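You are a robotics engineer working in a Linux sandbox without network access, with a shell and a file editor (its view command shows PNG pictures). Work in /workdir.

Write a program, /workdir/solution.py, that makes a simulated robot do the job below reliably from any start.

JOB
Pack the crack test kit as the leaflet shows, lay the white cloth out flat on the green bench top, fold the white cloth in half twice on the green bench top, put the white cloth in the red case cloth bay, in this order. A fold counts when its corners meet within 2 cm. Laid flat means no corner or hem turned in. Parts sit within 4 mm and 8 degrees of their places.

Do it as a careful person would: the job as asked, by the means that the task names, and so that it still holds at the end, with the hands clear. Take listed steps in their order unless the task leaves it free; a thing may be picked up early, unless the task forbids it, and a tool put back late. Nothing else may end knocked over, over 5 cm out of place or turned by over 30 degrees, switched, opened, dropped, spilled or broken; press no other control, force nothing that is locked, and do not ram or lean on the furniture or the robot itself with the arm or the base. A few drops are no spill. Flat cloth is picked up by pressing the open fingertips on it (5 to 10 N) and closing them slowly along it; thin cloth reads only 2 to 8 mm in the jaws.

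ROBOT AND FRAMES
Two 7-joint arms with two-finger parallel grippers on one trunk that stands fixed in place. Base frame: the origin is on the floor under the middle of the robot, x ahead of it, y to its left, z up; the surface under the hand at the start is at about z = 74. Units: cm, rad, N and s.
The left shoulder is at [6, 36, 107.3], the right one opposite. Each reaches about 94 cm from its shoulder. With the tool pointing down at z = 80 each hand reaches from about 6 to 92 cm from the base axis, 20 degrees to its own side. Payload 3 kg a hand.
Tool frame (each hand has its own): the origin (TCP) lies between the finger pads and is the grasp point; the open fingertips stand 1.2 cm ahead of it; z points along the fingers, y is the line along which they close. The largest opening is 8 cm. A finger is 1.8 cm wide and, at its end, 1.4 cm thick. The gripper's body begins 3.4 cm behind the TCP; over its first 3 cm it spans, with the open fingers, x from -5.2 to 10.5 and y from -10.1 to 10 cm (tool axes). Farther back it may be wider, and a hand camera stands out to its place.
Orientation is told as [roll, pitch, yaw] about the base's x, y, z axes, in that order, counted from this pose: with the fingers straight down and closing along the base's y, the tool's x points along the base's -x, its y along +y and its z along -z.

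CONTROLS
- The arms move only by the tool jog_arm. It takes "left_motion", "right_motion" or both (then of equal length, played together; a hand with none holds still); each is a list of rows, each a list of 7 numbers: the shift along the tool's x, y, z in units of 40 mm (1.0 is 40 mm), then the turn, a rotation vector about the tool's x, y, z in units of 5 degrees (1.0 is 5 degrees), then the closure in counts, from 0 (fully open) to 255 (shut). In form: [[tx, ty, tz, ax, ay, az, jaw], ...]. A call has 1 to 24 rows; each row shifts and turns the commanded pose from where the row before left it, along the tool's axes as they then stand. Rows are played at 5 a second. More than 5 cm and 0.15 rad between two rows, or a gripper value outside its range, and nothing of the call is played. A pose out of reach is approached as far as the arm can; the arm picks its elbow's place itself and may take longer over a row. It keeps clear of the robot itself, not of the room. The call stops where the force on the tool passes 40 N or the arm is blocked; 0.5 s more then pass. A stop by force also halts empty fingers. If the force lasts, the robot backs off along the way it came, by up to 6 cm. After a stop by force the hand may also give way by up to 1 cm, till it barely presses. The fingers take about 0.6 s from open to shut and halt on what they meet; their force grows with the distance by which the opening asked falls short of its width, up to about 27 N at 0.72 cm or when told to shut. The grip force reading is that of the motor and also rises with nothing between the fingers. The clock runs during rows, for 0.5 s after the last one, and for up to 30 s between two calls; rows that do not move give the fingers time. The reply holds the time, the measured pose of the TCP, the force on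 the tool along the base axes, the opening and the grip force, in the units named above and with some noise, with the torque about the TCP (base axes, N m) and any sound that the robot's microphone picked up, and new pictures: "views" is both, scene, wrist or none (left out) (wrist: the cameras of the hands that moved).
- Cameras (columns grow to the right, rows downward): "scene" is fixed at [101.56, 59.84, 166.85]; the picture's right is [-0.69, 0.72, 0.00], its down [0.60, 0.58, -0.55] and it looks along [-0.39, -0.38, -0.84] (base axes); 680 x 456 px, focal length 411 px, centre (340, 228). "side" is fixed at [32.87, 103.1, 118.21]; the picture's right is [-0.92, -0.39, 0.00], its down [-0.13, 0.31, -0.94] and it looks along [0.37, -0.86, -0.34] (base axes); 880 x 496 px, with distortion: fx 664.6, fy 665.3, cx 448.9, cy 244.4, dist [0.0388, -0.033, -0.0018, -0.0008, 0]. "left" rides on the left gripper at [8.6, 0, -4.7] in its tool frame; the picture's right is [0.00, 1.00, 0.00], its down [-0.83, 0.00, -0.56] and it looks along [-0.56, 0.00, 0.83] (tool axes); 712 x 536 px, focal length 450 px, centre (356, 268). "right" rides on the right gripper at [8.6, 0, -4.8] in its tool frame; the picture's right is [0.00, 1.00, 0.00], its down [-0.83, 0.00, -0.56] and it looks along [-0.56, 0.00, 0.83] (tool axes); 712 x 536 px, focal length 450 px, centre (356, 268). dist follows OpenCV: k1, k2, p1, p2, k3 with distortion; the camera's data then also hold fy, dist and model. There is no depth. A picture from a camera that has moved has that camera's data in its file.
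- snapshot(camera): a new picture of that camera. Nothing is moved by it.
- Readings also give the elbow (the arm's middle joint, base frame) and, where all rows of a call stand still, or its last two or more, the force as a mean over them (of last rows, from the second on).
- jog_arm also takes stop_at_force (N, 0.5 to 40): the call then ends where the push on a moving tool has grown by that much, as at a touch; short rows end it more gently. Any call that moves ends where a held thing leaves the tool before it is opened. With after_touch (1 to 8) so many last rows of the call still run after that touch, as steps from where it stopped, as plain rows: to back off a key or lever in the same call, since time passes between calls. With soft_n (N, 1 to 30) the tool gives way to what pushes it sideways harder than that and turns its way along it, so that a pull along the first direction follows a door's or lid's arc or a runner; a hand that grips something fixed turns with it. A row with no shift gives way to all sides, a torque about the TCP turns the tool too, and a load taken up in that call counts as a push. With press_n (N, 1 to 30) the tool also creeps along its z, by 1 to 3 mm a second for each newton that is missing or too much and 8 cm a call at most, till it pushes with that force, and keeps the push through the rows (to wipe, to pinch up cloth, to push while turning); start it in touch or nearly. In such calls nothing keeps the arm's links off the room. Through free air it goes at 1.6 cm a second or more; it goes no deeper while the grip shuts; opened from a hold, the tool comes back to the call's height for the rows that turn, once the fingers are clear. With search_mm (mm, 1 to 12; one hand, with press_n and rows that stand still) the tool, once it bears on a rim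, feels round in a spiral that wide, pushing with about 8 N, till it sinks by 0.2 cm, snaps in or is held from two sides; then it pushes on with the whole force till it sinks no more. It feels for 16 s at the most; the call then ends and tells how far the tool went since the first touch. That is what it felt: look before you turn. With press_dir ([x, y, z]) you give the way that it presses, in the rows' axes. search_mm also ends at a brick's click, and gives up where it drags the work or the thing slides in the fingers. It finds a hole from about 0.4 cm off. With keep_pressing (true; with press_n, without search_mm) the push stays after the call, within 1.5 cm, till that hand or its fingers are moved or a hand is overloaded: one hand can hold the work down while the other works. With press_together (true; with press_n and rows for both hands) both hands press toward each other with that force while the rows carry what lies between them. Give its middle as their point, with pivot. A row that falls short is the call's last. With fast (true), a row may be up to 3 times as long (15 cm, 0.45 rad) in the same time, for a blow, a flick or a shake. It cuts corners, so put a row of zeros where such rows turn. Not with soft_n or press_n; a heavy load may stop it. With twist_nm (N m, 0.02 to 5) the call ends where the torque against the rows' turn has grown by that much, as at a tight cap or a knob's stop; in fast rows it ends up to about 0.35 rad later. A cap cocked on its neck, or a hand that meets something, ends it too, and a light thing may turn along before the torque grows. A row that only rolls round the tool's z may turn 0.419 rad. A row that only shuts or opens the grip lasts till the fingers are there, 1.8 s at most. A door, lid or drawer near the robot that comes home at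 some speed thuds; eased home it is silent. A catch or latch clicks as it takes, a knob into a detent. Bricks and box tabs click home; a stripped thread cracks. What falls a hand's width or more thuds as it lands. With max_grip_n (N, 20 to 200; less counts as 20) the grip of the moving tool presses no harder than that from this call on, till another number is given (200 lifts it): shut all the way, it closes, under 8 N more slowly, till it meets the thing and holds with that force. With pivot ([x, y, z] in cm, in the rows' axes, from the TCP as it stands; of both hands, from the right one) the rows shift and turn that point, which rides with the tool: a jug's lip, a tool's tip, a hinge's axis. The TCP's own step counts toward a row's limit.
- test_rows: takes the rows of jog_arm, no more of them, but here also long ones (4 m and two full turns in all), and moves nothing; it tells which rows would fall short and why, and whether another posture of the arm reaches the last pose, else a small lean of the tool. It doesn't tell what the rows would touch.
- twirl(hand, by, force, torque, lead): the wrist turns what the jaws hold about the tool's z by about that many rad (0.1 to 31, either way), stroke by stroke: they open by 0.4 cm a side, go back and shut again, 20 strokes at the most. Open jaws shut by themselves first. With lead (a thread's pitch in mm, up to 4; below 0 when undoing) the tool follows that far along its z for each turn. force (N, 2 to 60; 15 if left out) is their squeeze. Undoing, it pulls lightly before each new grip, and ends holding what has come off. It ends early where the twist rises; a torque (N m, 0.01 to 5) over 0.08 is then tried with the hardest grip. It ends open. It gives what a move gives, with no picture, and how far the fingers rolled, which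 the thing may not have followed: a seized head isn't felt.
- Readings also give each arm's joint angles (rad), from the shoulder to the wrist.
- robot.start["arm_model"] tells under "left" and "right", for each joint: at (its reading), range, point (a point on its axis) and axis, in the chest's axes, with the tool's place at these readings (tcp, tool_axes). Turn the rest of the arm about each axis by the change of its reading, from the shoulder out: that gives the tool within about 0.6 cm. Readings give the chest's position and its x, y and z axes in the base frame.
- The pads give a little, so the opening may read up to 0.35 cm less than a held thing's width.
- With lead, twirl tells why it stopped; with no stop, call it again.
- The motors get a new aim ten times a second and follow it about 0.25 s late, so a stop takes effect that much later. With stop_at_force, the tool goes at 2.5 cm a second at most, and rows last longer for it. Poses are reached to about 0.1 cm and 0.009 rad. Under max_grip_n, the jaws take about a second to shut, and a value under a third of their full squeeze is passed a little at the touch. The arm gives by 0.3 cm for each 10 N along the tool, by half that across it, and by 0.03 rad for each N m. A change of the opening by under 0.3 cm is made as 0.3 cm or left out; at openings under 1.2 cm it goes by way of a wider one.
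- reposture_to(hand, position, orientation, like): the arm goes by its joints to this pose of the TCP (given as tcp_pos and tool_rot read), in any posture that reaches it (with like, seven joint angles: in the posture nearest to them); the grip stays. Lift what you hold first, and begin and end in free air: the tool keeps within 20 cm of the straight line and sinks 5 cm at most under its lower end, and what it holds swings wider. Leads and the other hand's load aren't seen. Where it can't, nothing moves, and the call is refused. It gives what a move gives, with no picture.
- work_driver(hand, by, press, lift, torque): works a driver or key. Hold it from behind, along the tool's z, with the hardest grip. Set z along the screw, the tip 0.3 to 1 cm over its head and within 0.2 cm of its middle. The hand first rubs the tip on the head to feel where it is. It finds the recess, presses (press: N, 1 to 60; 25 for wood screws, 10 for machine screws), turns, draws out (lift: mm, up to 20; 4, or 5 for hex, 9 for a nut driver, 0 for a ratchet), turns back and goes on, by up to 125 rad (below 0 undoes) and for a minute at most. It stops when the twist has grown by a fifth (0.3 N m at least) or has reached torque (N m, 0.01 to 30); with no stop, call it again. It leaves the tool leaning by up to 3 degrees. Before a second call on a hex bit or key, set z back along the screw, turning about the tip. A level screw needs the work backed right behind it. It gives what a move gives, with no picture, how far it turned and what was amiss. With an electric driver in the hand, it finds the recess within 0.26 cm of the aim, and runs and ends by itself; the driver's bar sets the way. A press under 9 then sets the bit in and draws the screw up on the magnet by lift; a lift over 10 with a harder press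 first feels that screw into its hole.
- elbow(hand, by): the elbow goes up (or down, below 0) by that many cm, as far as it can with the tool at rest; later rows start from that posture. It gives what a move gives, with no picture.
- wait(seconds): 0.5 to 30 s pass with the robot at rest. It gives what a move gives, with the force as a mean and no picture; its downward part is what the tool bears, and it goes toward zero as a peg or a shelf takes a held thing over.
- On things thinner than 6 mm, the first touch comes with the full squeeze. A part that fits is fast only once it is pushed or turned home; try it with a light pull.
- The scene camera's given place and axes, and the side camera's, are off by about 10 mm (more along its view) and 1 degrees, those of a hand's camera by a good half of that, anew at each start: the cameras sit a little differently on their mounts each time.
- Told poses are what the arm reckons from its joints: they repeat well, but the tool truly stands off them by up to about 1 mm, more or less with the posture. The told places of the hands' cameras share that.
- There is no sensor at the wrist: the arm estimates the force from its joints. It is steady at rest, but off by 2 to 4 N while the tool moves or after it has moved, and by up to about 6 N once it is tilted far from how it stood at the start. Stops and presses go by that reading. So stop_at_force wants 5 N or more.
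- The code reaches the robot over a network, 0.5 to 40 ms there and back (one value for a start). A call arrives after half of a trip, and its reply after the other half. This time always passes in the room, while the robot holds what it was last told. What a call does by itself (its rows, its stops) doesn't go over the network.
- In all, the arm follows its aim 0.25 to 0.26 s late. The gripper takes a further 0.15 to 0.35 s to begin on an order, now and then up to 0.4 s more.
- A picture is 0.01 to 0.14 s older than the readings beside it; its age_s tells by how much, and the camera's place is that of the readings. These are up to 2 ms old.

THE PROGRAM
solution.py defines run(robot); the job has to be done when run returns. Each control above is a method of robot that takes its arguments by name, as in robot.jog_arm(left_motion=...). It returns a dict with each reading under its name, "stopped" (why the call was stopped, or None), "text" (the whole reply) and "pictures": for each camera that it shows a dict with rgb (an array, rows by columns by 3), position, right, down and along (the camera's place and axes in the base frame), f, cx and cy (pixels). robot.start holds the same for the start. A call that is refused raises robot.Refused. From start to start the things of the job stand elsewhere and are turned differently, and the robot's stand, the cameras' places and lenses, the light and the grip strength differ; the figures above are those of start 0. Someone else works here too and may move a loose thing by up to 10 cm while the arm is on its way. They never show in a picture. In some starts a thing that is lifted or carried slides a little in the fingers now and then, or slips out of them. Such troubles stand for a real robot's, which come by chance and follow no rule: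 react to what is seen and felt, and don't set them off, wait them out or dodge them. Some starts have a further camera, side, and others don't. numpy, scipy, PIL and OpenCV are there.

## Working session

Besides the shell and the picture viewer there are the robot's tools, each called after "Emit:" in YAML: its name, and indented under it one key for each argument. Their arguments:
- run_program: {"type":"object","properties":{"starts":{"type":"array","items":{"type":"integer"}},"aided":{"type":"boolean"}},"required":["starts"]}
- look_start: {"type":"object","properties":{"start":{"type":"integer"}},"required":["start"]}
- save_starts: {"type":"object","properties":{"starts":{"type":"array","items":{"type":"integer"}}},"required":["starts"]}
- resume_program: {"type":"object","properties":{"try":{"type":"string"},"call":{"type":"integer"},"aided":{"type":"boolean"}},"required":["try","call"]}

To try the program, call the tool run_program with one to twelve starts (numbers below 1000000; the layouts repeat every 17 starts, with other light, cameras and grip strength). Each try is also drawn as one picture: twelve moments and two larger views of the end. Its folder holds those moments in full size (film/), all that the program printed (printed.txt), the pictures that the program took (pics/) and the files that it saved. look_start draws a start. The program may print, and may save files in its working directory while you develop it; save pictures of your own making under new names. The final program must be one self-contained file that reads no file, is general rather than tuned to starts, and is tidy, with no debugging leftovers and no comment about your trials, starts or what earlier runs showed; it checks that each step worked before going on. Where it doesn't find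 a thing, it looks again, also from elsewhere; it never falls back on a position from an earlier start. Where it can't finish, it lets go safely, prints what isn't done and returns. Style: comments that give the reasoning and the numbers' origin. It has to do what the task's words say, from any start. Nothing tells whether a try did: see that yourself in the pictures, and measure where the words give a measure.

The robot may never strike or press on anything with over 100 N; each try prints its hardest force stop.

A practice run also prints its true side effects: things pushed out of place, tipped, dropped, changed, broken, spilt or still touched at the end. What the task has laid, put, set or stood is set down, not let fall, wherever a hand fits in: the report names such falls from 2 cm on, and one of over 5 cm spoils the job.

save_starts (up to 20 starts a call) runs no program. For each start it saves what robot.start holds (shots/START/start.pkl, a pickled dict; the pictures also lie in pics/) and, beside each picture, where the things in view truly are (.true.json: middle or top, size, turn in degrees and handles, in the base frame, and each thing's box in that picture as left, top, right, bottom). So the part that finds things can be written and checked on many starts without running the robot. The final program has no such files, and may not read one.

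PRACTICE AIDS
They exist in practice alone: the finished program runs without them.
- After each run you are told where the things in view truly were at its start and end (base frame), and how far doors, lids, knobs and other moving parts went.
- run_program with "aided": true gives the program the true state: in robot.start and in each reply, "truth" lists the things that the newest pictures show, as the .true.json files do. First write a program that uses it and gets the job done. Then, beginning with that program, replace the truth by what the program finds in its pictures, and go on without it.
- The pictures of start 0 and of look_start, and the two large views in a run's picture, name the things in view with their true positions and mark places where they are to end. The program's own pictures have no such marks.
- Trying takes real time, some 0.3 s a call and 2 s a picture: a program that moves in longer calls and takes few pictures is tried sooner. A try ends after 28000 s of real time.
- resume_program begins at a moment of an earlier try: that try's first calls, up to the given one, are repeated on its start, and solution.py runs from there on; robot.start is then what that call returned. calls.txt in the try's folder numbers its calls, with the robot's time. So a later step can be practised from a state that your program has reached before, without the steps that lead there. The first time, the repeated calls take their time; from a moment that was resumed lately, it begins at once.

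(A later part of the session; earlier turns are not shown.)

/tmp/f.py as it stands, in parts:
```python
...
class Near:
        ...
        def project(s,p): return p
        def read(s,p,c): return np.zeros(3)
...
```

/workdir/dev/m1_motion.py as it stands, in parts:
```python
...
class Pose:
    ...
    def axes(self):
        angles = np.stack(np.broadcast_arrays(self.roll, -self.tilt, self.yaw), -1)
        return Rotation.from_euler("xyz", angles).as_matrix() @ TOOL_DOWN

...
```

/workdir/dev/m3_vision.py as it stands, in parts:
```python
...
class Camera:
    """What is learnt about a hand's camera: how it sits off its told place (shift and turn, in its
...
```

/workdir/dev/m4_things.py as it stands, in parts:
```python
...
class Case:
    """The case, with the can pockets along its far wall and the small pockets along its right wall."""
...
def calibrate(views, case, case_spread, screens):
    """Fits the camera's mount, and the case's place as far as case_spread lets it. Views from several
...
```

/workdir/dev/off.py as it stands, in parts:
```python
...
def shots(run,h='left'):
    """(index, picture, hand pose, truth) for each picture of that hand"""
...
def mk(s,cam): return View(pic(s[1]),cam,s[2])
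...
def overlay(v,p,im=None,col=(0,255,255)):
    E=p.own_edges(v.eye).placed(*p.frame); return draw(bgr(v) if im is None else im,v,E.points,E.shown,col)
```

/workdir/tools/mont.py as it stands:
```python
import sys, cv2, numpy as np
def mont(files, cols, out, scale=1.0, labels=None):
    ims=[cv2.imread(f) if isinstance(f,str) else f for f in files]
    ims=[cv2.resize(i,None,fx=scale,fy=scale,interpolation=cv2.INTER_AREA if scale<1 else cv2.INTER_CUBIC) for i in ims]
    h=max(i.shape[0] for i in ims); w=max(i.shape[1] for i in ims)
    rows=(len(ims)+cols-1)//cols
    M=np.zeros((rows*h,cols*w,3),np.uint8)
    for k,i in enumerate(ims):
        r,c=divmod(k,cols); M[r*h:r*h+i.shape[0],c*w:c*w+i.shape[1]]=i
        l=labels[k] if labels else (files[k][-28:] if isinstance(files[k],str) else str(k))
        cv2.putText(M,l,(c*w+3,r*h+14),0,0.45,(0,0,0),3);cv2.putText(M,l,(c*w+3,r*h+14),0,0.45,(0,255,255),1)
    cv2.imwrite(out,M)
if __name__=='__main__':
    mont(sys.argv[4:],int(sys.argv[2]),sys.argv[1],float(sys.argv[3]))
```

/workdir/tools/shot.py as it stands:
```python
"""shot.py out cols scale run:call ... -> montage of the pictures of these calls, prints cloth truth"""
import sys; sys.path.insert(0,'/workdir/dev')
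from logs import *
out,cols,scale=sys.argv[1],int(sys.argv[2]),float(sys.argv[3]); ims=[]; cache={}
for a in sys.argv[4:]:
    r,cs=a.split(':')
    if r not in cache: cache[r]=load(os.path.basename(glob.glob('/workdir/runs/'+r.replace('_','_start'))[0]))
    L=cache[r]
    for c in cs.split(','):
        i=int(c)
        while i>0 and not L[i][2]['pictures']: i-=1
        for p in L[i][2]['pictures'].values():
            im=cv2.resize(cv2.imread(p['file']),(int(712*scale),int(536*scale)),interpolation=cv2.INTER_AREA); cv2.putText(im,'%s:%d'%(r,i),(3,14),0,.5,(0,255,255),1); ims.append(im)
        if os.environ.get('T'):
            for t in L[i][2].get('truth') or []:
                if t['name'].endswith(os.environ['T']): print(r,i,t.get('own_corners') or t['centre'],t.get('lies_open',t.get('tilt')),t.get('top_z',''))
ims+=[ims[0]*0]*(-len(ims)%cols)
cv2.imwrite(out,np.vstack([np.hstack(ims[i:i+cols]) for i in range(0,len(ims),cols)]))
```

View /workdir/view/a.png

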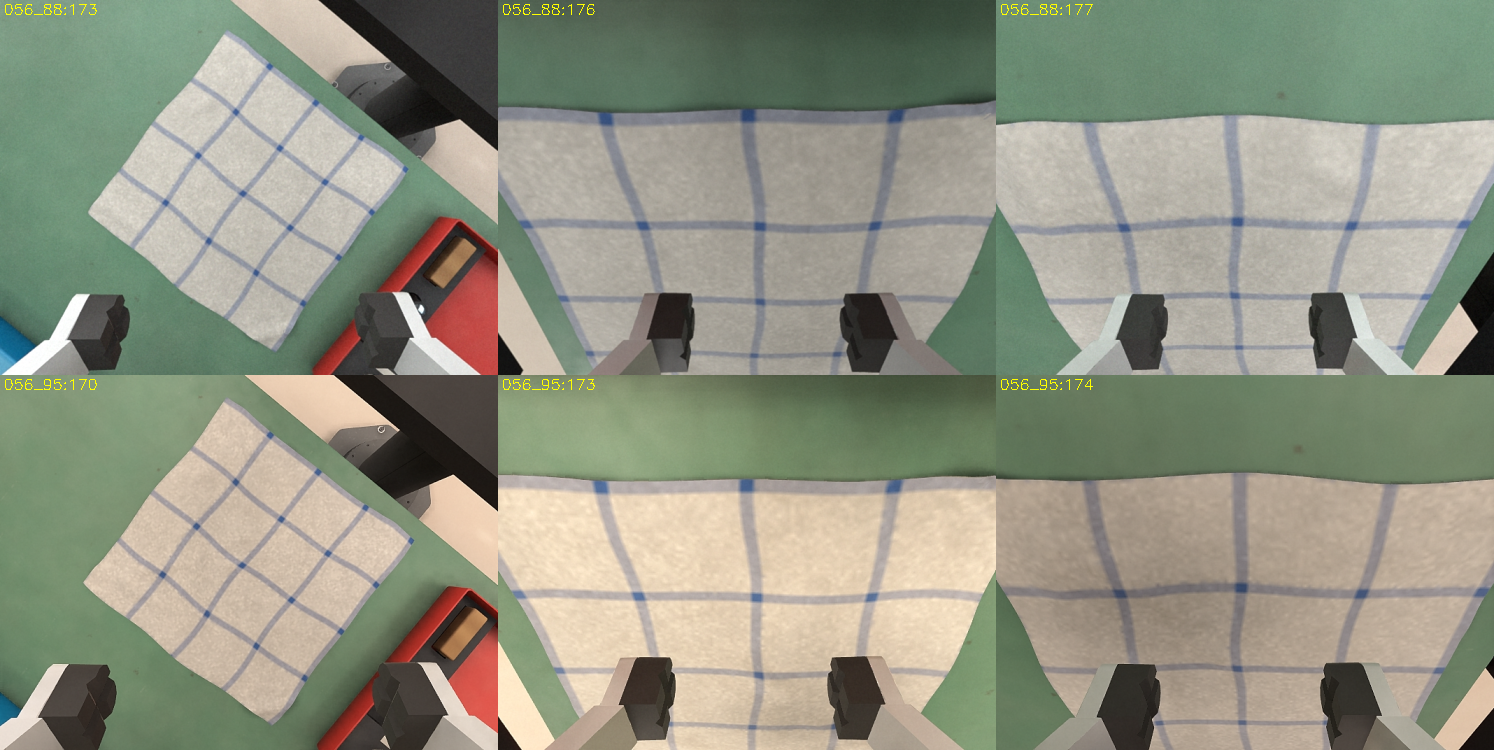

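```bash
cd /workdir && cat dev/m3_vision.py; cat dev/logs.py; grep -h mounts runs/056_start{88,95,90,99}/notes.txt
```

```text
# ---------------------------------------------------------------- pictures

# Colours as ranges of (red - green, blue - green, brightness), in logarithms and counted from the
# bench top in the same picture, which takes out the light's and the camera's cast.
ANY = (-9.0, 9.0)
COLOURS = {"bench": ((-0.16, 0.12), (-0.14, 0.11), (-0.85, 0.5)),
           "red": ((0.75, 9.0), (-0.2, 9.0), ANY),
           "blue": ((-9.0, 0.4), (0.36, 9.0), ANY),
           "yellow": (ANY, (-9.0, -0.6), ANY),
           "wood": ((0.33, 0.8), (-0.55, -0.04), (-0.8, 0.7)),
           "white": ((0.13, 0.45), (0.0, 0.36), (-0.2, 9.0)),
           "dark": ((0.05, 0.5), (-0.05, 0.45), (-9.0, -0.2)),
           "glossy": ((0.03, 0.5), (-0.08, 0.45), (-9.0, 0.6))}
# How the logarithms of red, green and blue change from any background to a thing of that colour.
HINTS = {"red": (1, -1, 0), "blue": (-1, 0, 1), "yellow": (0.5, 0.5, -1), "wood": (1, 0, -1), "white": (0.7, 0, 0.3),
         "dark": (-0.2, -0.6, -0.2), "glossy": (-0.2, -0.6, -0.2), None: (0, 0, 0)}


class Camera:
    """What is learnt about a hand's camera: how it sits off its told place (shift and turn, in its
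    own axes), and the colour in which it sees the bench."""

    def __init__(self):
        self.mount = np.zeros(6)
        self.bench = None


class View:
    """One picture, with the pose of the hand that took it."""

    def __init__(self, picture, camera, hand_pose):
        self.picture, self.camera, self.hand_pose = picture, camera, hand_pose
        self.sharp = cv2.GaussianBlur(picture["rgb"].astype(np.float32), (0, 0), 0.7)
        red, green, blue = np.moveaxis(np.log(cv2.GaussianBlur(self.sharp, (0, 0), 0.9) + 4), -1, 0)
        tones = np.stack([red - green, blue - green, (red + green + blue) / 3], -1)
        greenish = (tones[..., 0] < -0.08) & (tones[..., 1] < 0.02) & (tones[..., 1] > -0.6)
        if greenish.mean() > 0.08 or camera.bench is None:
            camera.bench = np.median(tones[greenish] if greenish.any() else tones[0], axis=0)
        self.tones = tones - camera.bench
        self.maps = {"free": self._beside_fingers()}

    def _beside_fingers(self):
        free = np.zeros(self.sharp.shape[:2], np.uint8)
        free[3:-3, 3:-3] = 1
        pose = self.hand_pose
        for finger in finger_points(pose.gap).reshape(2, 2, -1, 3).swapaxes(0, 1):
            corners = self.project(pose.p + finger.reshape(-1, 3) @ pose.axes.T)
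            hull = cv2.convexHull(np.clip(corners, -3000, 3000).astype(np.int32))
            cv2.fillConvexPoly(free, hull, 0)
            cv2.polylines(free, [hull], True, 0, 50)
        return free.astype(np.float32)

    def frame(self, mount=None):
        mount = self.camera.mount if mount is None else mount
        axes = np.array([self.picture[name] for name in ("right", "down", "along")]).T
        return self.picture["position"] + axes @ mount[:3], axes @ Rotation.from_rotvec(mount[3:]).as_matrix()

    @property
    def eye(self):
        return self.frame()[0]

    def project(self, points, mount=None):
        eye, axes = self.frame(mount)
        local = (points - eye) @ axes
        centre = np.array([self.picture["cx"], self.picture["cy"]]) - 0.5
        return self.picture["f"] * local[..., :2] / np.maximum(local[..., 2:], 0.1) + centre

    def map(self, colour):
        """How far each pixel has that colour, from 0 to 1."""
        if colour not in self.maps:
            low, high = np.array(COLOURS[colour], np.float32).T
            inside = np.minimum(self.tones - low, high - self.tones) / np.float32([0.08, 0.08, 0.2])
            self.maps[colour] = np.clip(inside.min(-1) + 0.5, 0, 1) * self.maps["free"]
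        return self.maps[colour]

    def read(self, pixels, colour):
        column, row = (np.clip(np.rint(pixels[..., i]), 0, self.sharp.shape[1 - i] - 1).astype(int) for i in (0, 1))
        return self.map(colour)[row, column]

    def snap(self, edges, reach, mount=None):
        """For the points of a model's edges, the picture's edges within reach cm across them.
        Returns their pixels, the normals, which points are in view and which have found an edge."""
        pixels = self.project(edges.points, mount)
        normals = unit(self.project(edges.points + 0.01 * edges.tangents, mount) - pixels)[:, ::-1] * [-1, 1]
        normals *= np.where(dot(normals, self.project(edges.inside, mount) - pixels) < 0, -1, 1)[:, None]
        reach = np.clip(reach * self.picture["f"] / np.linalg.norm(edges.points - self.eye, axis=1), 1.5, 30.0)[:, None]
        offsets = np.arange(-reach.max() - 2.5, reach.max() + 2.51, 0.25)
        line = np.clip(pixels[:, None] + normals[:, None] * offsets[:, None], -9, 9999).astype(np.float32)
        profile = cv2.remap(self.sharp, line[..., 0], line[..., 1], cv2.INTER_CUBIC, borderMode=cv2.BORDER_REPLICATE)
        slope, offsets = np.linalg.norm(profile[:, 9:-5] - profile[:, 5:-9], axis=2), offsets[8:-8]
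        before, here, after = slope[:, :-2], slope[:, 1:-1], slope[:, 2:]
        step = np.log((np.maximum(profile[:, 16:], 0) + 4) / (np.maximum(profile[:, :-16], 0) + 4))
        fitting = (dot(step, edges.hints[:, None]) > 0.08) | ~edges.hints.any(1)[:, None]
        # A slope of 4 grey levels a pixel stands out of the grain; of two edges the nearer is preferred.
        merit = fitting * (here > 4) * (here >= np.maximum(before, after)) * np.sqrt(here) * np.maximum(1.3 - (offsets / reach) ** 2, 0)
        best = np.arange(len(pixels)), merit.argmax(1)
        shift = offsets[best[1]] + 0.125 * (before - after)[best] / np.minimum((before - 2 * here + after)[best], -1e-3)
        in_view = self.read(pixels, "free") > 0
        return pixels + normals * shift[:, None], normals, in_view, in_view & (merit[best] > 0)


@dataclass(frozen=True)
class Edges:
    """Points on a model's edges with the way the edge runs, a point on the thing's side of it,
    how the colour changes toward that side (see HINTS), and whether the edge shows at all."""
    points: np.ndarray
    tangents: np.ndarray
    inside: np.ndarray
    hints: np.ndarray
    shown: np.ndarray

    @staticmethod
    def of(curves):
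        """From a list of (points, tangents, inside, colour, shown)."""
        rows = [np.broadcast_arrays(points, tangents, inside, HINTS[colour], shown) for points, tangents, inside, colour, shown in curves]
        *vectors, shown = (np.vstack(column) for column in zip(*rows))
        return Edges(*vectors, shown[:, 0])

    def placed(self, origin, axes):
        return replace(self, points=origin + self.points @ axes.T, tangents=self.tangents @ axes.T, inside=origin + self.inside @ axes.T)


def behind(parts, points, eye):
    """Which points the parts hide from the eye."""
    hidden = np.zeros(len(points), bool)
    for part in parts:
        rays, to_balls = unit(points - eye), part.balls - eye
        depth = rays @ to_balls.T
        near = dot(to_balls, to_balls) - depth ** 2 < (part.kind.radius + 0.3) ** 2
        hidden |= (near & (depth < np.linalg.norm(points - eye, axis=1)[:, None] + 1)).any(1)
    return hidden


def agreement(views, spots):
    """For many candidate places at once, how far groups of spots have their colours, over all views.
    spots(eye) gives [(colour, points), ...] with the points as candidates x spots x 3."""
    hits = seen = 0
    for view in views:
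        groups = [(colour, view.project(points)) for colour, points in spots(view.eye)]
        hits = hits + np.array([view.read(pixels, colour).mean(-1) for colour, pixels in groups])
        seen = seen + np.array([view.read(pixels, "free").mean(-1) for _, pixels in groups])
    return hits / np.maximum(seen, 0.5)


def fit_edges(views, model, spread, reaches, screens=(), mount=lambda x: None):
    """Fits the corrections x of a thing, model(x), to the pictures. spread is how far each may be off
    (0 fixes it), reaches how far edges are sought in each round, screens are parts that may hide it.
    Returns x and the support: the share of its edges in view that lie on an edge of the picture."""
    spread = np.array(spread, float)
    x = np.zeros(len(spread))
    for reach in reaches:
        found, expected = [], 0
        for view in views:
            own = model(x * spread).own_edges(view.eye)
            edges = own.placed(*model(x * spread).frame)
            pixels, normals, in_view, hit = view.snap(edges, reach, mount(x * spread))
            shown = edges.shown & ~behind(screens, edges.points, view.eye)
            found.append((view, own.points[hit & shown], pixels[hit & shown], normals[hit & shown]))
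            expected += (in_view & shown).sum()

        def misses(x):
            origin, axes = model(x * spread).frame
            return np.concatenate([dot(view.project(origin + points @ axes.T, mount(x * spread)) - pixels, normals)
                                   for view, points, pixels, normals in found])

        x = least_squares(lambda x: np.r_[misses(x), x], x, loss="cauchy", f_scale=max(0.7, 8 * reach), max_nfev=15).x
    return x * spread, (np.abs(misses(x)) < 1.8).sum() / max(expected, 16)
import pickle,glob,cv2,numpy as np,os
def load(run):
    L=pickle.load(open(f'/workdir/runs/{run}/log.pkl','rb'))
    F=sorted(glob.glob(f'/workdir/runs/{run}/pics/*.png'),key=lambda f:int(os.path.basename(f).split('_')[0]))
    F0=[f for f in F if os.path.basename(f).startswith('000_')]; F=[f for f in F if f not in F0]
    for i,(n,k,e) in enumerate(L):
        for c,p in e['pictures'].items():
            if i==0: p['file']=([f for f in F0 if f.endswith(f'_{c}.png')]+[None])[0]
            else:
                j=next(j for j,f in enumerate(F) if f.endswith(f'_{c}.png')); p['file']=F.pop(j)
    return L
def pic(p): return dict(p,rgb=cv2.imread(p['file'])[...,::-1].copy())
[130 202s] mounts [-0.66  0.02 -0.81  0.02 -0.   -0.  ] [ 1.26 -0.28 -1.05 -0.   -0.03  0.  ]
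[131 208s] mounts [-0.01  0.39 -0.37  0.01 -0.01  0.  ] [ 1.12  0.63  0.07  0.01 -0.02 -0.  ]
[129 212s] mounts [-0.29  0.29 -0.83  0.   -0.   -0.01] [-0.07  0.11  0.74  0.01  0.   -0.  ]
[136 214s] mounts [-0.   -0.56  0.19  0.   -0.    0.  ] [-0.01 -0.34 -0.39  0.01 -0.01  0.  ]
```

```bash
cd /workdir && sed -n '1,135p' dev/m4_things.py; grep -h "calibrate" runs/056_start{88,95,90}/notes.txt; for d in runs/05[456]_*; do grep -h mounts $d/notes.txt | cut -d']' -f3; done
```

```text
# ---------------------------------------------------------------- the kit

@dataclass(frozen=True)
class Kind:
    """A part as it stands. Sections are (from height, to height, radius, colour), the main one first;
    the brush is a block whose half width stands in for the radius. depth is how far below its top
    the TCP goes, and mark the radius of a round button or lens on that top."""
    name: str
    sections: tuple
    depth: float
    mark: float = 0.0
    half_length: float = 0.0

    @property
    def height(self):
        return max(section[1] for section in self.sections)

    @property
    def radius(self):
        return max(section[2] for section in self.sections)

    @property
    def width(self):
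        """Between the fingers, which hold the top section."""
        return 2 * max(self.sections, key=lambda section: section[1])[2]


# In the leaflet's order. The sizes here and in Case were measured in the hand cameras' pictures.
KINDS = [Kind(colour + " can", ((0.72, 11.0, 2.6, colour), (11.67, 14.9, 2.42, colour)), 2.4) for colour in ("blue", "red", "white")]
KINDS += [Kind("torch", ((3.55, 11.07, 1.19, "yellow"), (0.0, 2.4, 1.57, "dark")), 2.4, mark=0.58),
          Kind("magnifier", ((2.15, 4.55, 1.49, "glossy"), (0.0, 1.3, 1.81, "dark")), 1.15, mark=1.16),
          Kind("brush", ((1.95, 3.97, 1.26, "wood"),), 1.7, half_length=3.9)]


def circle(radius, z, angles):
    c, s = np.cos(angles), np.sin(angles)
    return np.c_[radius * c, radius * s, z + 0 * c], np.c_[-s, c, 0 * c]


def rectangle(half_x, half_y, z, count=12):
    corners = np.array([[1, 1, 1], [-1, 1, 1], [-1, -1, 1], [1, -1, 1]]) * [half_x, half_y, z]
    sides = np.roll(corners, -1, 0) - corners
    points = corners[:, None] + np.linspace(0.12, 0.88, count)[:, None] * sides[:, None]
    return points.reshape(-1, 3), np.repeat(unit(sides), count, 0)


def round_outline(kind, eye):
    """The outline of each section of a turned part, in the part's frame: two sides and two half rims."""
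    bearing, distance = math.atan2(eye[1], eye[0]), math.hypot(eye[0], eye[1])
    curves = [(*circle(kind.mark, kind.height, np.arange(24) * math.pi / 12), UP, None, kind.mark > 0 and eye[2] > kind.height + 4)]
    for low, high, radius, colour in kind.sections:
        side, beside = math.acos(min(radius / max(distance, 0.1), 1)), distance > radius + 0.3
        middle, fan = UP * (low + high) / 2, np.linspace(-0.93, 0.93, 21)
        for z, faces_eye in ((low, eye[2] < low), (high, eye[2] > high)):
            outer = z in (0, kind.height)
            if faces_eye:
                curves.append((*circle(radius, z, bearing + math.pi + (math.pi - side) * fan), middle, colour, outer))
            else:
                curves.append((*circle(radius, z, bearing + side * fan), middle, colour, beside and (outer or colour not in ("dark", "glossy"))))
        heights = np.linspace(low + 0.15, high - 0.15, 7 + 4 * round((high - low) / 3))
        for angle in (bearing - side, bearing + side):
            curves.append((circle(radius, heights, angle + 0 * heights)[0], UP, middle, colour, beside))
    return curves


def block_outline(kind, eye):
    """The outline of the brush's block: the edges between a face turned to the eye and one turned away."""
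    low, high, half_width, colour = kind.sections[0]
    middle, half = UP * (low + high) / 2, np.array([kind.half_length, half_width, (high - low) / 2])
    curves = []
    for along, direction in enumerate(np.eye(3)):
        for signs in lattice([-1, 1], [-1, 1]):
            corner = np.insert(signs, along, 0)
            steps = np.linspace(-0.85, 0.85, (21, 13, 13)[along])[:, None] * direction
            curves.append((middle + (corner + steps) * half, direction, middle, colour, (corner * (eye - middle) > half).sum() == 1))
    return curves


@dataclass(frozen=True)
class Part:
    """A part somewhere: the middle of its foot, its own axes (z from the foot to the top), and how
    deep it is sunk in a pocket."""
    kind: Kind
    foot: np.ndarray
    axes: np.ndarray
    sunk: float = 0.0

    @property
    def yaw(self):
        return math.atan2(self.axes[1, 0], self.axes[0, 0])

    @property
    def upright(self):
        return self.axes[2, 2] > 0.9

    @property
    def balls(self):
        """Centres of balls of the part's radius that fill it."""
        kind = self.kind
        ends = max(kind.half_length - 1, 0)
        local = lattice(np.linspace(-ends, ends, 1 + int(2 * ends)), [0], np.linspace(1, kind.height - 1, int(kind.height)))
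        return self.foot + local @ self.axes.T

    @property
    def column(self):
        kind = self.kind
        if self.upright:
            half = (kind.half_length, kind.radius) if kind.half_length else (0.0, 0.0)
            return Column(self.foot[:2], self.foot[2] + kind.height, half, 0.0 if kind.half_length else kind.radius, self.yaw)
        middle, size, angle = cv2.minAreaRect(self.balls[:, :2].astype(np.float32))
        return Column(np.array(middle), self.balls[:, 2].max() + kind.radius, tuple(np.array(size) / 2), kind.radius, math.radians(angle))

    def lookalikes(self):
        """Colours alone do not tell a lying can's cap from its foot, nor just where it ends."""
        if self.upright or self.kind.height < 12:
            return [self]
        along = self.axes[:, 2]
        reverse = replace(self, foot=self.foot + self.kind.height * along, axes=self.axes * [-1, 1, -1])
        return [replace(part, foot=part.foot + shift * along) for part in (self, reverse) for shift in (-1.2, 0, 1.2)]

    def corrected(self, x):
        return replace(self, foot=self.foot + x[:3], axes=Rotation.from_rotvec(x[3:]).as_matrix() @ self.axes)

    @property
    def frame(self):
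        return self.foot, self.axes

    def own_edges(self, eye):
        edges = Edges.of((block_outline if self.kind.half_length else round_outline)(self.kind, (eye - self.foot) @ self.axes))
        return replace(edges, shown=edges.shown & (edges.points[:, 2] >= self.sunk))

    def fitted(self, views, spread=(0.5, 0.5, 0, 0, 0, 0.15), screens=(), reaches=(0.5, 0.25, 0.1)):
        """The part where the pictures show it, and their support. By default it stays on its footing."""
[11 16s] calibrate  -> (case[50.56, 19.94] 0.001 1.00)
[16 34s] calibrate  -> (case[50.56, 19.94] 0.001 0.85)
[11 17s] calibrate  -> (case[50.4, 25.15] 0.003 1.00)
[16 34s] calibrate  -> (case[50.4, 25.15] 0.003 0.93)
[11 18s] calibrate  -> (case[55.55, 35.15] 0.002 1.00)
[16 36s] calibrate  -> (case[55.55, 35.15] 0.002 1.00)
 [-0.72 -0.21  0.07  0.    0.    0.02
 [ 0.12 -0.18  0.55  0.   -0.01 -0.01
 [-0.66 -0.74 -0.04 -0.01  0.02 -0.  
 [ 0.7   0.1  -1.34  0.01 -0.01 -0.01
 [ 0.04 -0.24  0.51  0.   -0.01 -0.01
 [ 0.25  0.11 -0.16  0.   -0.01 -0.01
 [ 0.1   0.31 -0.19 -0.    0.   -0.  
 [ 0.03 -0.18 -0.61 -0.01  0.01 -0.01
 [-0.67 -0.48 -0.75 -0.    0.01  0.01
 [ 1.98  1.26  1.1   0.04 -0.02 -0.01
 [-0.07 -0.78  0.28 -0.01 -0.02  0.01
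 [-0.09 -0.61  1.46 -0.   -0.01  0.01
 [-0.07 -0.26  0.62  0.   -0.    0.01
 [-0.14  0.1   0.07 -0.   -0.   -0.01
 [ 0.58  0.7  -0.07  0.01 -0.   -0.  
 [-0.69 -0.18  0.01 -0.    0.01  0.01
 [-0.38  0.37 -0.85  0.01  0.   -0.01
 [-0.75 -0.58  0.13  0.    0.01  0.  
 [ 0.48  0.16 -1.17  0.01 -0.01  0.01
 [ 1.39 -0.45 -0.05  0.01 -0.01  0.01
 [ 1.33  0.47 -1.09 -0.   -0.05 -0.01
 [ 0.2   0.22 -0.36 -0.01 -0.   -0.01
 [-0.46  0.21 -0.9  -0.01  0.01  0.  
 [ 0.19 -0.21  0.5   0.    0.01 -0.01
 [ 0.73 -0.12  1.26  0.01 -0.    0.  
 [ 0.34  0.32 -0.84 -0.01  0.    0.  
 [ 0.26  0.38 -0.44  0.    0.   -0.  
 [-0.45  0.37 -0.13  0.   -0.01  0.01
 [ 0.83  0.25  0.3  -0.   -0.01 -0.  
 [ 1.26 -0.28 -1.05 -0.   -0.03  0.  
 [-0.07  0.11  0.74  0.01  0.   -0.  
 [-0.11  0.46 -0.64 -0.   -0.01 -0.  
 [ 1.12  0.63  0.07  0.01 -0.02 -0.  
 [-0.27  0.67 -0.06 -0.01  0.01  0.  
 [-0.49  0.    1.06 -0.01 -0.    0.02
 [-0.01 -0.34 -0.39  0.01 -0.01  0.  
```

```bash
cd /workdir && sed -n '135,260p' dev/m4_things.py; cat dev/off.py | head -50; python3 tools/shot.py view/a.png 4 0.55 056_88:14,16 056_95:14,16 056_90:14,16 056_99:14,16
```

```text
        """The part where the pictures show it, and their support. By default it stays on its footing."""
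        x, support = fit_edges(views, self.corrected, spread, reaches, screens)
        return self.corrected(x), support


def is_there(part, views, screens):
    """Whether the pictures show the part at its place: by its colour, by its edges (but a dark part
    has none against the foam), and in a pocket by the red floor being covered."""
    low, high, radius, colour = part.kind.sections[0]
    seen, support = part.fitted(views, (0.2, 0.2, 0, 0, 0, 0.05), screens, (0.4, 0.2, 0.1))
    outlined = support > 0.45 and np.linalg.norm(seen.foot - part.foot) < (0.6 if part.sunk else 1.2)
    if part.sunk and part.kind.half_length:
        # With one end on the rim the block still covers its pocket, but half of its edges are astray.
        outlined &= support > 0.6
    body = part.foot + lattice([0], [0], np.linspace(max(low, part.sunk) + 0.5, high - 0.3, 6)) @ part.axes.T
    floor = part.foot + circle(0.6 * radius, 0, np.arange(6) * math.pi / 3)[0]
    coloured, dark, red, green = agreement(views, lambda eye: [(colour, body), ("dark", floor), ("red", floor), ("bench", floor)])
    if part.sunk and colour == "glossy":
        return dark > 0.1 and red + green < 0.15
    return coloured > 0.3 and outlined and (not part.sunk or colour == "red" or red < 0.3)


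def grounds(kind):
    """The colours of bench, case and foam, as far as the part stands out from them."""
    return [colour for colour in ("bench", "red", "dark") if all(colour != section[3] for section in kind.sections)]


def part_spots(kind, feet, axes, eye):
    """Spots on a part, by section, and spots 0.7 cm outside its outline, for many placings of it."""
    if kind.half_length:
        # Of the brush, the block, the brass tufts unless it stands on them, and spots 1.1 cm off its upright faces.
        vertical, lengthwise = axes[0, 2], [-3.0, -1.0, 1.0, 3.0]
        beside = [lattice([-5.0, 5.0], [-0.6, 0.6], [3.0]), lattice(lengthwise, [-2.4, 2.4], [3.0]), lattice(lengthwise, [0], [5.1])]
        local = [("wood", lattice([-3.4, -1.2, 1.2, 3.4], [-0.8, 0.8], [2.5, 3.6]))]
        local += [("yellow", lattice(lengthwise, [-0.6, 0.6], [0.4, 1.0]))] if vertical[2] < 0.5 else []
        outside = [spots for spots, up in zip(beside, vertical) if abs(up) < 0.5]
    else:
        # A turned part is taken in axes whose x points away from the eye.
        along, sight = axes[..., 2], feet - eye
        away = unit(sight - dot(sight, along)[:, None] * along) * np.where(dot(sight, along) < 0, 1, -1)[:, None]
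        axes = np.stack([away, np.cross(along, away), along], -1)
        local = [(colour, lattice([0], [-0.6 * radius, 0, 0.6 * radius], np.linspace(low + 0.4, high - 0.3, 4)))
                 for low, high, radius, colour in kind.sections]
        outside = [lattice([0], [-radius - 0.7, radius + 0.7], [low, high]) for low, high, radius, _ in kind.sections]
        outside += [circle(kind.width / 2 + 0.7, kind.height + 0.3, np.array([-0.7, 0, 0.7]))[0],
                    circle(-kind.radius - 0.7, -0.3, np.array([-0.7, 0, 0.7]))[0]]
    local += [(colour, np.vstack(outside)) for colour in grounds(kind)]
    return [(colour, feet[:, None] + points @ axes.transpose(0, 2, 1)) for colour, points in local]


def search_part(kind, views, places, attitude, others):
    """The best supported placing of a part, in that attitude and turned any way, with its main section
    over one of the places (points on the surface that bears it)."""
    (low, high, _, colour), (resting, height, period) = kind.sections[0], attitude
    middles = places + UP * height
    middles = middles[agreement(views, lambda eye: [(colour, middles[:, None])])[0] > 0.3]
    for other in others:
        middles = middles[other.column.distance(middles * [1, 1, 0]) > 1.0]
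    all_axes = np.repeat([turn_z(yaw) @ resting for yaw in np.arange(0, period, 0.15)], len(middles), axis=0)
    feet = np.resize(middles, (len(all_axes), 3)) - all_axes[:, :, 2] * (low + high) / 2
    scores = np.zeros(len(feet))
    for first in range(0, len(feet), 20000):
        some = slice(first, first + 20000)
        inside, outside = np.split(agreement(views, lambda eye: part_spots(kind, feet[some], all_axes[some], eye)), [-len(grounds(kind))])
        scores[some] = (inside[0] + inside.mean(0)) / 2 * (0.25 + 0.75 * np.minimum(outside.sum(0), 1))
    found = [(None, 0.0)]
    while len(found) < 7 and scores.max(initial=0) > 0.3 and found[-1][1] < 0.8:
        best = scores.argmax()
        guess = Part(kind, feet[best], all_axes[best])
        part, support = max((option.fitted(views, screens=others, reaches=(0.8, 0.5, 0.35, 0.2, 0.1)) for option in guess.lookalikes()),
                            key=lambda fit: fit[1])
        found.append((part, math.sqrt(support * scores[best])))
        scores[np.linalg.norm(feet - feet[best], axis=1) < 0.7] = 0
    return max(found, key=lambda option: option[1])


def attitudes(kind):
    """The ways in which a part can rest, standing first: its axes, the height of its main section's
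    middle, and the turn after which it looks the same again."""
    low, high, radius, _ = kind.sections[0]
    # A part with a wide foot lies with its top a little low.
    sag = 0.0 if kind.radius - kind.width / 2 < 0.25 else math.atan2(kind.radius - kind.width / 2, kind.height - kind.sections[1][1])
    ways = [((0, 0, 0), (low + high) / 2, math.pi if kind.half_length else 0.1),
            ((-math.pi / 2 - sag, 0, 0), (kind.radius + radius) / 2, 2 * math.pi)]
    if kind.half_length:
        ways += [((0, math.pi / 2, 0), kind.half_length, 2 * math.pi), ((math.pi, 0, 0), (high - low) / 2, math.pi)]
    return [(Rotation.from_rotvec(turn).as_matrix(), height, period) for turn, height, period in ways]


@dataclass(frozen=True)
class Case:
    """The case, with the can pockets along its far wall and the small pockets along its right wall."""
    middle: np.ndarray
    yaw: float

    FLOOR, CAN_FOAM, LOW_FOAM, WALL = 74.4, 78.0, 76.4, 78.8
    CAN_POCKETS = [(12.0, -8.55), (12.0, 0.95), (12.0, 10.45)]
    TAGS = [(8.16, y) for _, y in CAN_POCKETS]
    SMALL_POCKETS = {"torch": (4.2, -11.37), "magnifier": (-2.0, -11.37), "brush": (-10.79, -11.37)}
    BAY, BAY_HALF = (-4.5, 3.85), (11.7, 11.35)

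    def xy(self, local):
        return self.middle + np.asarray(local) @ turn_z(self.yaw)[:2, :2].T

    def corrected(self, x):
        return Case(self.middle + x[:2], self.yaw + x[2])

    @property
    def columns(self):
        boxes = [((side * 16.35, 0), self.WALL, (0.15, 15.5)) for side in (-1, 1)]
        boxes += [((0, side * 15.35), self.WALL, (16.5, 0.15)) for side in (-1, 1)]
        boxes += [((11.8, 0), self.CAN_FOAM, (4.6, 15.3)), ((-4.6, -11.4), self.LOW_FOAM, (11.7, 3.9))]
        return [Column(self.xy(middle), top, half, 0.0, self.yaw) for middle, top, half in boxes]

    @property
    def footprint(self):
        return Column(self.middle, self.WALL, (16.5, 15.5), 0.0, self.yaw)

    @property
    def frame(self):
        return at(self.middle, 0), turn_z(self.yaw)

    def own_edges(self, eye):
        """The rims of the pockets and the borders of the tags."""
        around = np.linspace(0, 2 * math.pi, 40, endpoint=False)
        shapes = [circle(2.7, self.CAN_FOAM, around)] * 3 + [rectangle(0.575, 2.225, self.CAN_FOAM, 8)] * 3
import sys,glob,time; sys.path.insert(0,'/workdir/dev'); sys.path.insert(0,'/workdir/tools')
from logs import load,pic
from mont import mont
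for f in sorted(glob.glob('/workdir/dev/m[0-9]*_*.py')): exec(compile(open(f).read(),f,'exec'))
np.set_printoptions(precision=2,suppress=True,linewidth=170)
def shots(run,h='left'):
    """(index, picture, hand pose, truth) for each picture of that hand"""
    L=load(run); out=[]; last=None
    for i,(n,k,e) in enumerate(L):
        if h+'_tcp_pos' in e: last=e
        if h in e['pictures'] and e['pictures'][h].get('file'):
            r,p,y=last[h+'_tool_rot']
            out.append((i,e['pictures'][h],Pose(np.array(last[h+'_tcp_pos']),y,-p,r,last[h+'_width']),{t['name']:t for t in e.get('truth',[])}))
    return out
def mk(s,cam): return View(pic(s[1]),cam,s[2])
PAL=dict(bench=(0,130,0),red=(0,0,255),blue=(255,0,0),yellow=(0,255,255),wood=(0,110,200),white=(255,255,255),dark=(110,110,110))
def classes(v):
    im=np.zeros(v.sharp.shape,np.float32)
    for c,col in PAL.items():
        m=v.map(c)[...,None]; im=im*(1-m)+m*np.float32(col)
    return im.astype(np.uint8)
def bgr(v): return v.picture['rgb'][...,::-1].copy()

def draw(im,v,P,shown=None,col=(0,255,255),mount=None):
    uv=v.project(P,mount)
    for i,q in enumerate(uv):
        if (shown is None or shown[i]) and abs(q).max()<3000: cv2.circle(im,(int(q[0]*16),int(q[1]*16)),16,col,-1,cv2.LINE_AA,4)
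    return im
NAMES={'blue can':'blue cleaner can','red can':'red dye can','white can':'white developer can','torch':'inspection torch','magnifier':'stand magnifier','brush':'brass block brush'}
def mounts(run):
    import re
    for l in open(f'/workdir/runs/{run}/notes.txt'):
        if 'mounts' in l: return [np.array(m.split(),float) for m in re.findall(r'\[([^\]]*)\]',l)[1:]]
def calib(run):
    """left camera, case: calibrated offline from the first five views (cached)"""
    import pickle,os
    f=f'/tmp/cal_{run}.pkl'; S=shots(run); cam=Camera(); V=[mk(x,cam) for x in S[1:6]]
    if not os.path.exists(f):
        case,_=calibrate(V,search_case(V[:1])[0],(1,1,.05),()); m=cam.mount
        R=shots(run,'right'); rc=Camera()
        if len(R)>2: calibrate([mk(x,rc) for x in R[1:3]],case,(0,0,0),())
        pickle.dump((m,case.middle,case.yaw,rc.mount,rc.bench),open(f,'wb'))
    m,c,y,rm,rb=pickle.load(open(f,'rb')); cam.mount=m; rc=Camera(); rc.mount=rm; rc.bench=rb
    return cam,Case(c,y),rc
def tpart(k,t): return Part(k,np.array(t['centre'])-UP*t['size'][2]/2,turn_z(math.radians(t['yaw']+90)))
def overlay(v,p,im=None,col=(0,255,255)):
    E=p.own_edges(v.eye).placed(*p.frame); return draw(bgr(v) if im is None else im,v,E.points,E.shown,col)
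```

View /workdir/view/a.png

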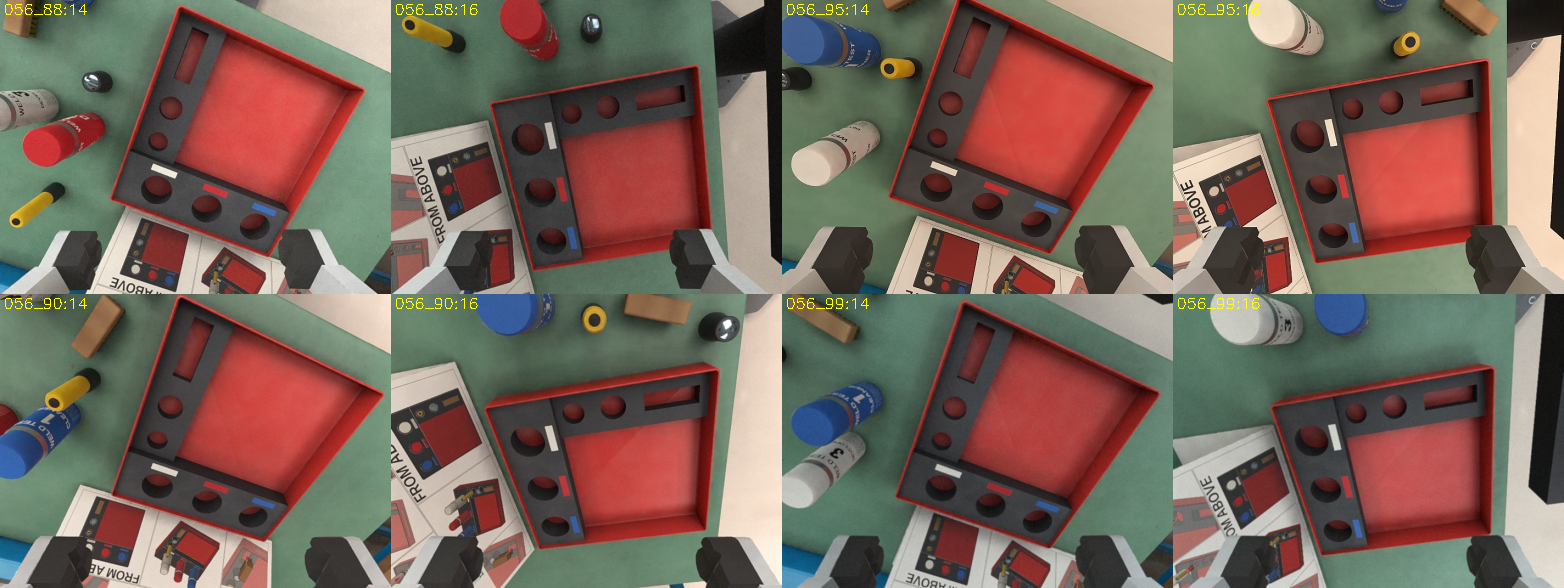

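```bash
cd /workdir && sed -n '260,300p' dev/m4_things.py; grep -h "calibrate " runs/05[456]_*/notes.txt | awk '{print $NF}' | tr '\n' ' '
```

```text
        shapes = [circle(2.7, self.CAN_FOAM, around)] * 3 + [rectangle(0.575, 2.225, self.CAN_FOAM, 8)] * 3
        shapes += [circle(1.7, self.LOW_FOAM, around), circle(1.95, self.LOW_FOAM, around), rectangle(4.1, 1.4, self.LOW_FOAM)]
        middles = self.CAN_POCKETS + self.TAGS + list(self.SMALL_POCKETS.values())
        return Edges.of([(points + at(xy, 0), tangents, at(xy, points[0, 2]), None, True) for (points, tangents), xy in zip(shapes, middles)])

    def fitted(self, views, screens=(), reaches=(0.4, 0.2, 0.1)):
        x, support = fit_edges(views, self.corrected, (0.3, 0.3, 0.01), reaches, screens)
        return self.corrected(x), support


def search_flat(views, groups, middles, yaws):
    """The best place and turn of a thing, given by groups of coloured spots in its own frame.
    The score is the least of the groups' agreements, with their mean to break ties."""
    best = []
    for yaw in yaws:
        shares = agreement(views, lambda eye: [(colour, np.c_[middles, 0 * middles[:, 0]][:, None] + points @ turn_z(yaw).T)
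                                               for colour, points in groups])
        scores = (shares.min(0) + shares.mean(0)) / 2
        best.append((middles[scores.argmax()], yaw, scores.max()))
    return max(best, key=lambda option: option[2])


def search_case(views, near=None):
    """By the red bay, the foam on two sides of it, the bench around it and the red top of the wall."""
    groups = [("red", lattice([-13, -5, 5.5], [-5, 4, 12], [Case.FLOOR])),
              ("dark", np.vstack([lattice([8.5, 15], [-13.5, -3.8, 5.7, 14], [Case.CAN_FOAM]),
                                  lattice([-14, -6, 1], [-14.2, -8.5], [Case.LOW_FOAM])])),
              ("bench", rectangle(18.3, 17.3, 76.5, 5)[0])]
    if near is None:
        near = Case(*search_flat(views, groups, lattice(np.arange(30, 90, 1.5), np.arange(-10, 70, 1.5)), np.arange(-0.6, 0.61, 0.1))[:2])
    groups.append(("red", rectangle(16.35, 15.35, Case.WALL, 8)[0]))
    middles = near.middle + lattice(np.arange(-3, 3.1, 0.25), np.arange(-3, 3.1, 0.25))
    found = Case(*search_flat(views, groups, middles, near.yaw + np.arange(-0.1, 0.11, 0.02))[:2])
    return found.fitted(views, reaches=(0.8, 0.5, 0.3, 0.2))


def calibrate(views, case, case_spread, screens):
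    """Fits the camera's mount, and the case's place as far as case_spread lets it. Views from several
    headings tell the two apart. It begins from where each view alone shows the case."""
    camera, spread = views[0].camera, np.r_[case_spread, [0.5] * 3, [0.01] * 3]
    points = case.own_edges(None).points
1.00) 0.85) 1.00) 1.00) 1.00) 0.92) 1.00) 1.00) 1.00) 1.00) 1.00) 1.00) 1.00) 1.00) 1.00) 1.00) 1.00) 0.96) 1.00) 0.73) 1.00) 0.87) 1.00) 0.99) 1.00) 0.90) 1.00) 0.87) 1.00) 1.00) 1.00) 0.99) 1.00) 0.94) 1.00) 0.92) 1.00) 0.99) 0.99) 1.00) 1.00) 0.90) 1.00) 1.00) 1.00) 1.00) 1.00) 1.00) 1.00) 1.00) 1.00) 1.00) 1.00) 1.00) 1.00) 1.00) 1.00) 0.97) 1.00) 0.85) 1.00) 1.00) 1.00) 0.96) 1.00) 0.93) 1.00) 1.00) 1.00) 1.00) 1.00) 1.00) 
```

```bash
cd /workdir && sed -n '296,334p' dev/m4_things.py; cat > dev/o7.py <<'E'
exec(open('/workdir/dev/off.py').read())
import re
for run in sys.argv[1:]:
    t=open(f'/workdir/runs/{run}/notes.txt').read(); m=re.search(r'calibrate  -> \(case\[(.*?), (.*?)\] (\S+)',t)
    case=Case(np.array([float(m[1]),float(m[2])]),float(m[3])); R=shots(run,'right'); rc=Camera(); V=[mk(x,rc) for x in R[1:3]]
    t0=time.time(); s=calibrate(V,case,(0,0,0),())[1]; print(run,'%.2f'%s,rc.mount*[1,1,1,10,10,10],'%.1fs'%(time.time()-t0))
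    if 'v' in os.environ.get('SHOW',''): cv2.imwrite('/workdir/view/a.png',np.hstack([overlay(v,case) for v in V]))
E
sed -i '1i import os' dev/o7.py; SHOW=v python3 dev/o7.py 056_start95 056_start88
```

```text
def calibrate(views, case, case_spread, screens):
    """Fits the camera's mount, and the case's place as far as case_spread lets it. Views from several
    headings tell the two apart. It begins from where each view alone shows the case."""
    camera, spread = views[0].camera, np.r_[case_spread, [0.5] * 3, [0.01] * 3]
    points = case.own_edges(None).points
    seen = [(view, view.project(origin + points @ axes.T)) for view in views for origin, axes in [search_case([view], case)[0].frame]]

    def misses(x):
        origin, axes = case.corrected(x * spread).frame
        return np.concatenate([(view.project(origin + points @ axes.T, camera.mount + (x * spread)[3:]) - pixels).ravel() / 20
                               for view, pixels in seen] + [x])

    x = least_squares(misses, np.zeros(9), loss="soft_l1", f_scale=0.2).x * spread
    case, mount = case.corrected(x), camera.mount + x[3:]
    x, support = fit_edges(views, case.corrected, spread, (0.6, 0.4, 0.25, 0.15, 0.1), screens, mount=lambda x: mount + x[3:])
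    if support > 0.6:
        camera.mount = mount + x[3:]
    return case.corrected(x), support


def search_leaflet(views, case):
    """The leaflet's board (42 cm wide, 26.5 high, leaning back 13.5 cm) as a stair of obstacles.
    It is found by the white margin along its foot and its right side, from the corner between them."""
    foot, slope = lattice([0.0], np.linspace(0.7, 30, 10), [BENCH_Z]), np.array([13.5, 0, 26.5])
    side = at((0, 0), BENCH_Z) + np.linspace(0.03, 0.4, 6)[:, None] * slope
    groups = [("white", foot + 0.02 * slope), ("bench", foot - [0.6, 0, 0]), ("white", side + [0, 0.5, 0]), ("bench", side - [0, 0.7, 0])]
    corners = case.middle + lattice(np.arange(8, 35, 0.4), np.arange(-38, 5, 0.4))
    corner, yaw, score = search_flat(views, groups, corners, np.arange(-0.24, 0.25, 0.03))
    steps = [Column(corner + turn_z(yaw)[:2, :2] @ [9.65 + 1.35 * i, 21], BENCH_Z + 5.3 * (i + 1), (9.65 - 1.35 * i, 21), 0.0, yaw)
             for i in range(5)]
    return steps, score


def search_near_edge(views, case):
    """The x at which the green begins, on the robot's side of the case."""
    xs, ys = np.arange(10, case.middle[0] - 16, 0.1), case.middle[1] + np.arange(-70, 25, 2.0)
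    line = lattice(xs, ys, [BENCH_Z]).reshape(len(xs), -1, 3)
    on, off = agreement(views, lambda eye: [("bench", line + [0.25, 0, 0]), ("bench", line - [0.25, 0, 0])])
    return xs[np.argmax(ndimage.uniform_filter1d(on - off, 5))], (on - off).max()
056_start95 0.94 [ 1.09  0.64  0.08  0.06 -0.18 -0.03] 0.9s
056_start88 0.85 [ 1.41 -0.27 -1.03 -0.03 -0.31  0.02] 1.0s
```

View /workdir/view/a.png

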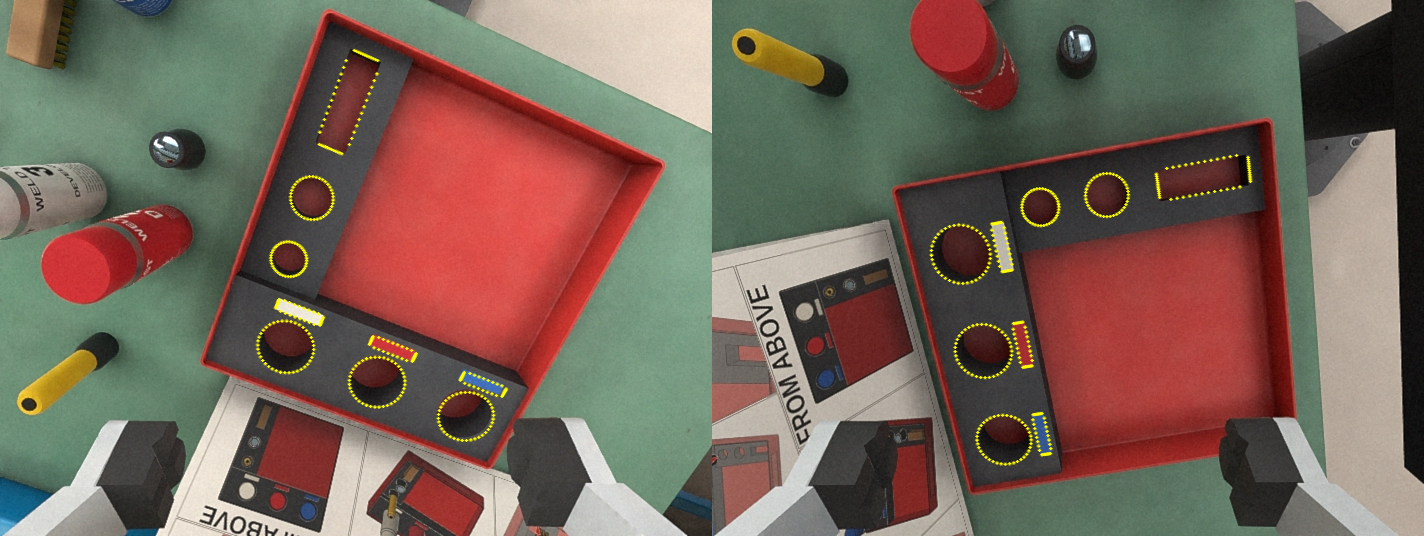

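```bash
cd /workdir && cat > dev/o7.py <<'E'
import os
exec(open('/workdir/dev/off.py').read())
import re
def finger_mid(V):
    """mirror axis of the fingers: median over several pictures"""
    g=np.median([cv2.cvtColor(v.sharp,cv2.COLOR_RGB2GRAY) for v in V],axis=0)
    E=np.min([np.abs(cv2.Sobel(np.log(cv2.cvtColor(v.sharp,cv2.COLOR_RGB2GRAY)+6),cv2.CV_32F,1,0)) for v in V],axis=0)[430:530]
    E=cv2.GaussianBlur(E,(0,0),1.5,sigmaY=4); c=np.array([np.convolve(r,r) for r in E]).sum(0); return (c[640:780].argmax()+640)/2
for run in sys.argv[1:]:
    t=open(f'/workdir/runs/{run}/notes.txt').read(); m=re.search(r'calibrate  -> \(case\[(.*?), (.*?)\] (\S+)',t)
    case=Case(np.array([float(m[1]),float(m[2])]),float(m[3])); R=shots(run,'right'); out=run
    for sp in ((0,0,0),(.15,.15,.004),(1,1,.02)):
        rc=Camera(); V=[mk(x,rc) for x in R[1:3]]; c2,s=calibrate(V,case,sp,())
        v=V[0]; q=v.hand_pose; tip=q.p+q.axes@np.array([0.9,0,0.6])
        out+=' | %.2f %5.1f'%(s,v.project(tip)[0]-finger_mid(V))+(' d%s'%(c2.middle-case.middle) if sp[0]==1 else '')
    L=shots(run,'left'); lc=Camera(); V=[mk(x,lc) for x in L[1:6]]; calibrate(V,case,(1,1,.05),()); v=V[0]; q=v.hand_pose
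    print(out,' left %5.1f'%(v.project(q.p+q.axes@np.array([0.9,0,0.6]))[0]-finger_mid(V)),flush=True)
E
python3 dev/o7.py $(cd runs; ls -d 056_* 055_start7*)
```

```text
055_start70 | 1.00 -20.3 | 1.00  -3.5 | 1.00  -3.1 d[ 0.18 -0.02]  left   0.4
055_start71 | 0.99  17.8 | 1.00  -3.6 | 1.00  -2.5 d[-0.18 -0.05]  left  -2.1
055_start73 | 0.94  16.3 | 1.00  -2.6 | 1.00  -4.8 d[0.09 0.24]  left   7.0
055_start76 | 0.92  10.9 | 1.00  -3.7 | 1.00  -9.8 d[0.14 0.24]  left   0.8
055_start78 | 0.98 -19.5 | 0.77 -21.6 | 0.77 -19.9 d[-0.22  0.4 ]  left  -3.0
055_start79 | 1.00 -26.7 | 1.00   0.1 | 1.00   3.6 d[ 0.06 -0.18]  left  -5.3
056_start100 | 1.00  -9.8 | 1.00  -3.4 | 1.00   2.7 d[ 0.07 -0.01]  left   4.1
056_start101 | 1.00  -5.0 | 1.00  -0.1 | 0.72 -17.5 d[-0.18  0.53]  left   0.1
056_start85 | 1.00  -2.0 | 1.00   0.1 | 1.00  -0.7 d[0.09 0.04]  left  -1.5
056_start86 | 0.99   1.9 | 1.00 -12.4 | 1.00  -9.0 d[0.02 0.15]  left   5.6
056_start87 | 0.97 -25.4 | 1.00  -1.5 | 1.00  -0.2 d[ 0.14 -0.11]  left   0.3
056_start88 | 0.85 -42.8 | 0.65 -46.8 | 0.65 -48.7 d[ 0.41 -0.95]  left   2.2
056_start90 | 1.00  -0.3 | 1.00  -1.1 | 1.00  -2.8 d[-0.03 -0.02]  left  -7.5
056_start93 | 0.99  -0.7 | 1.00   3.1 | 1.00   7.5 d[-0.  -0.1]  left  -4.8
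056_start95 | 0.94 -39.2 | 1.00   2.5 | 1.00   3.6 d[ 0.21 -0.15]  left  -9.3
056_start96 | 1.00   0.6 | 1.00  -4.5 | 1.00  -4.4 d[0.05 0.12]  left  10.0
056_start98 | 1.00   6.0 | 1.00 -10.1 | 1.00  -6.0 d[-0.18 -0.01]  left   2.7
056_start99 | 1.00  -0.9 | 1.00  -1.1 | 1.00   1.9 d[0.03 0.02]  left   3.4
```

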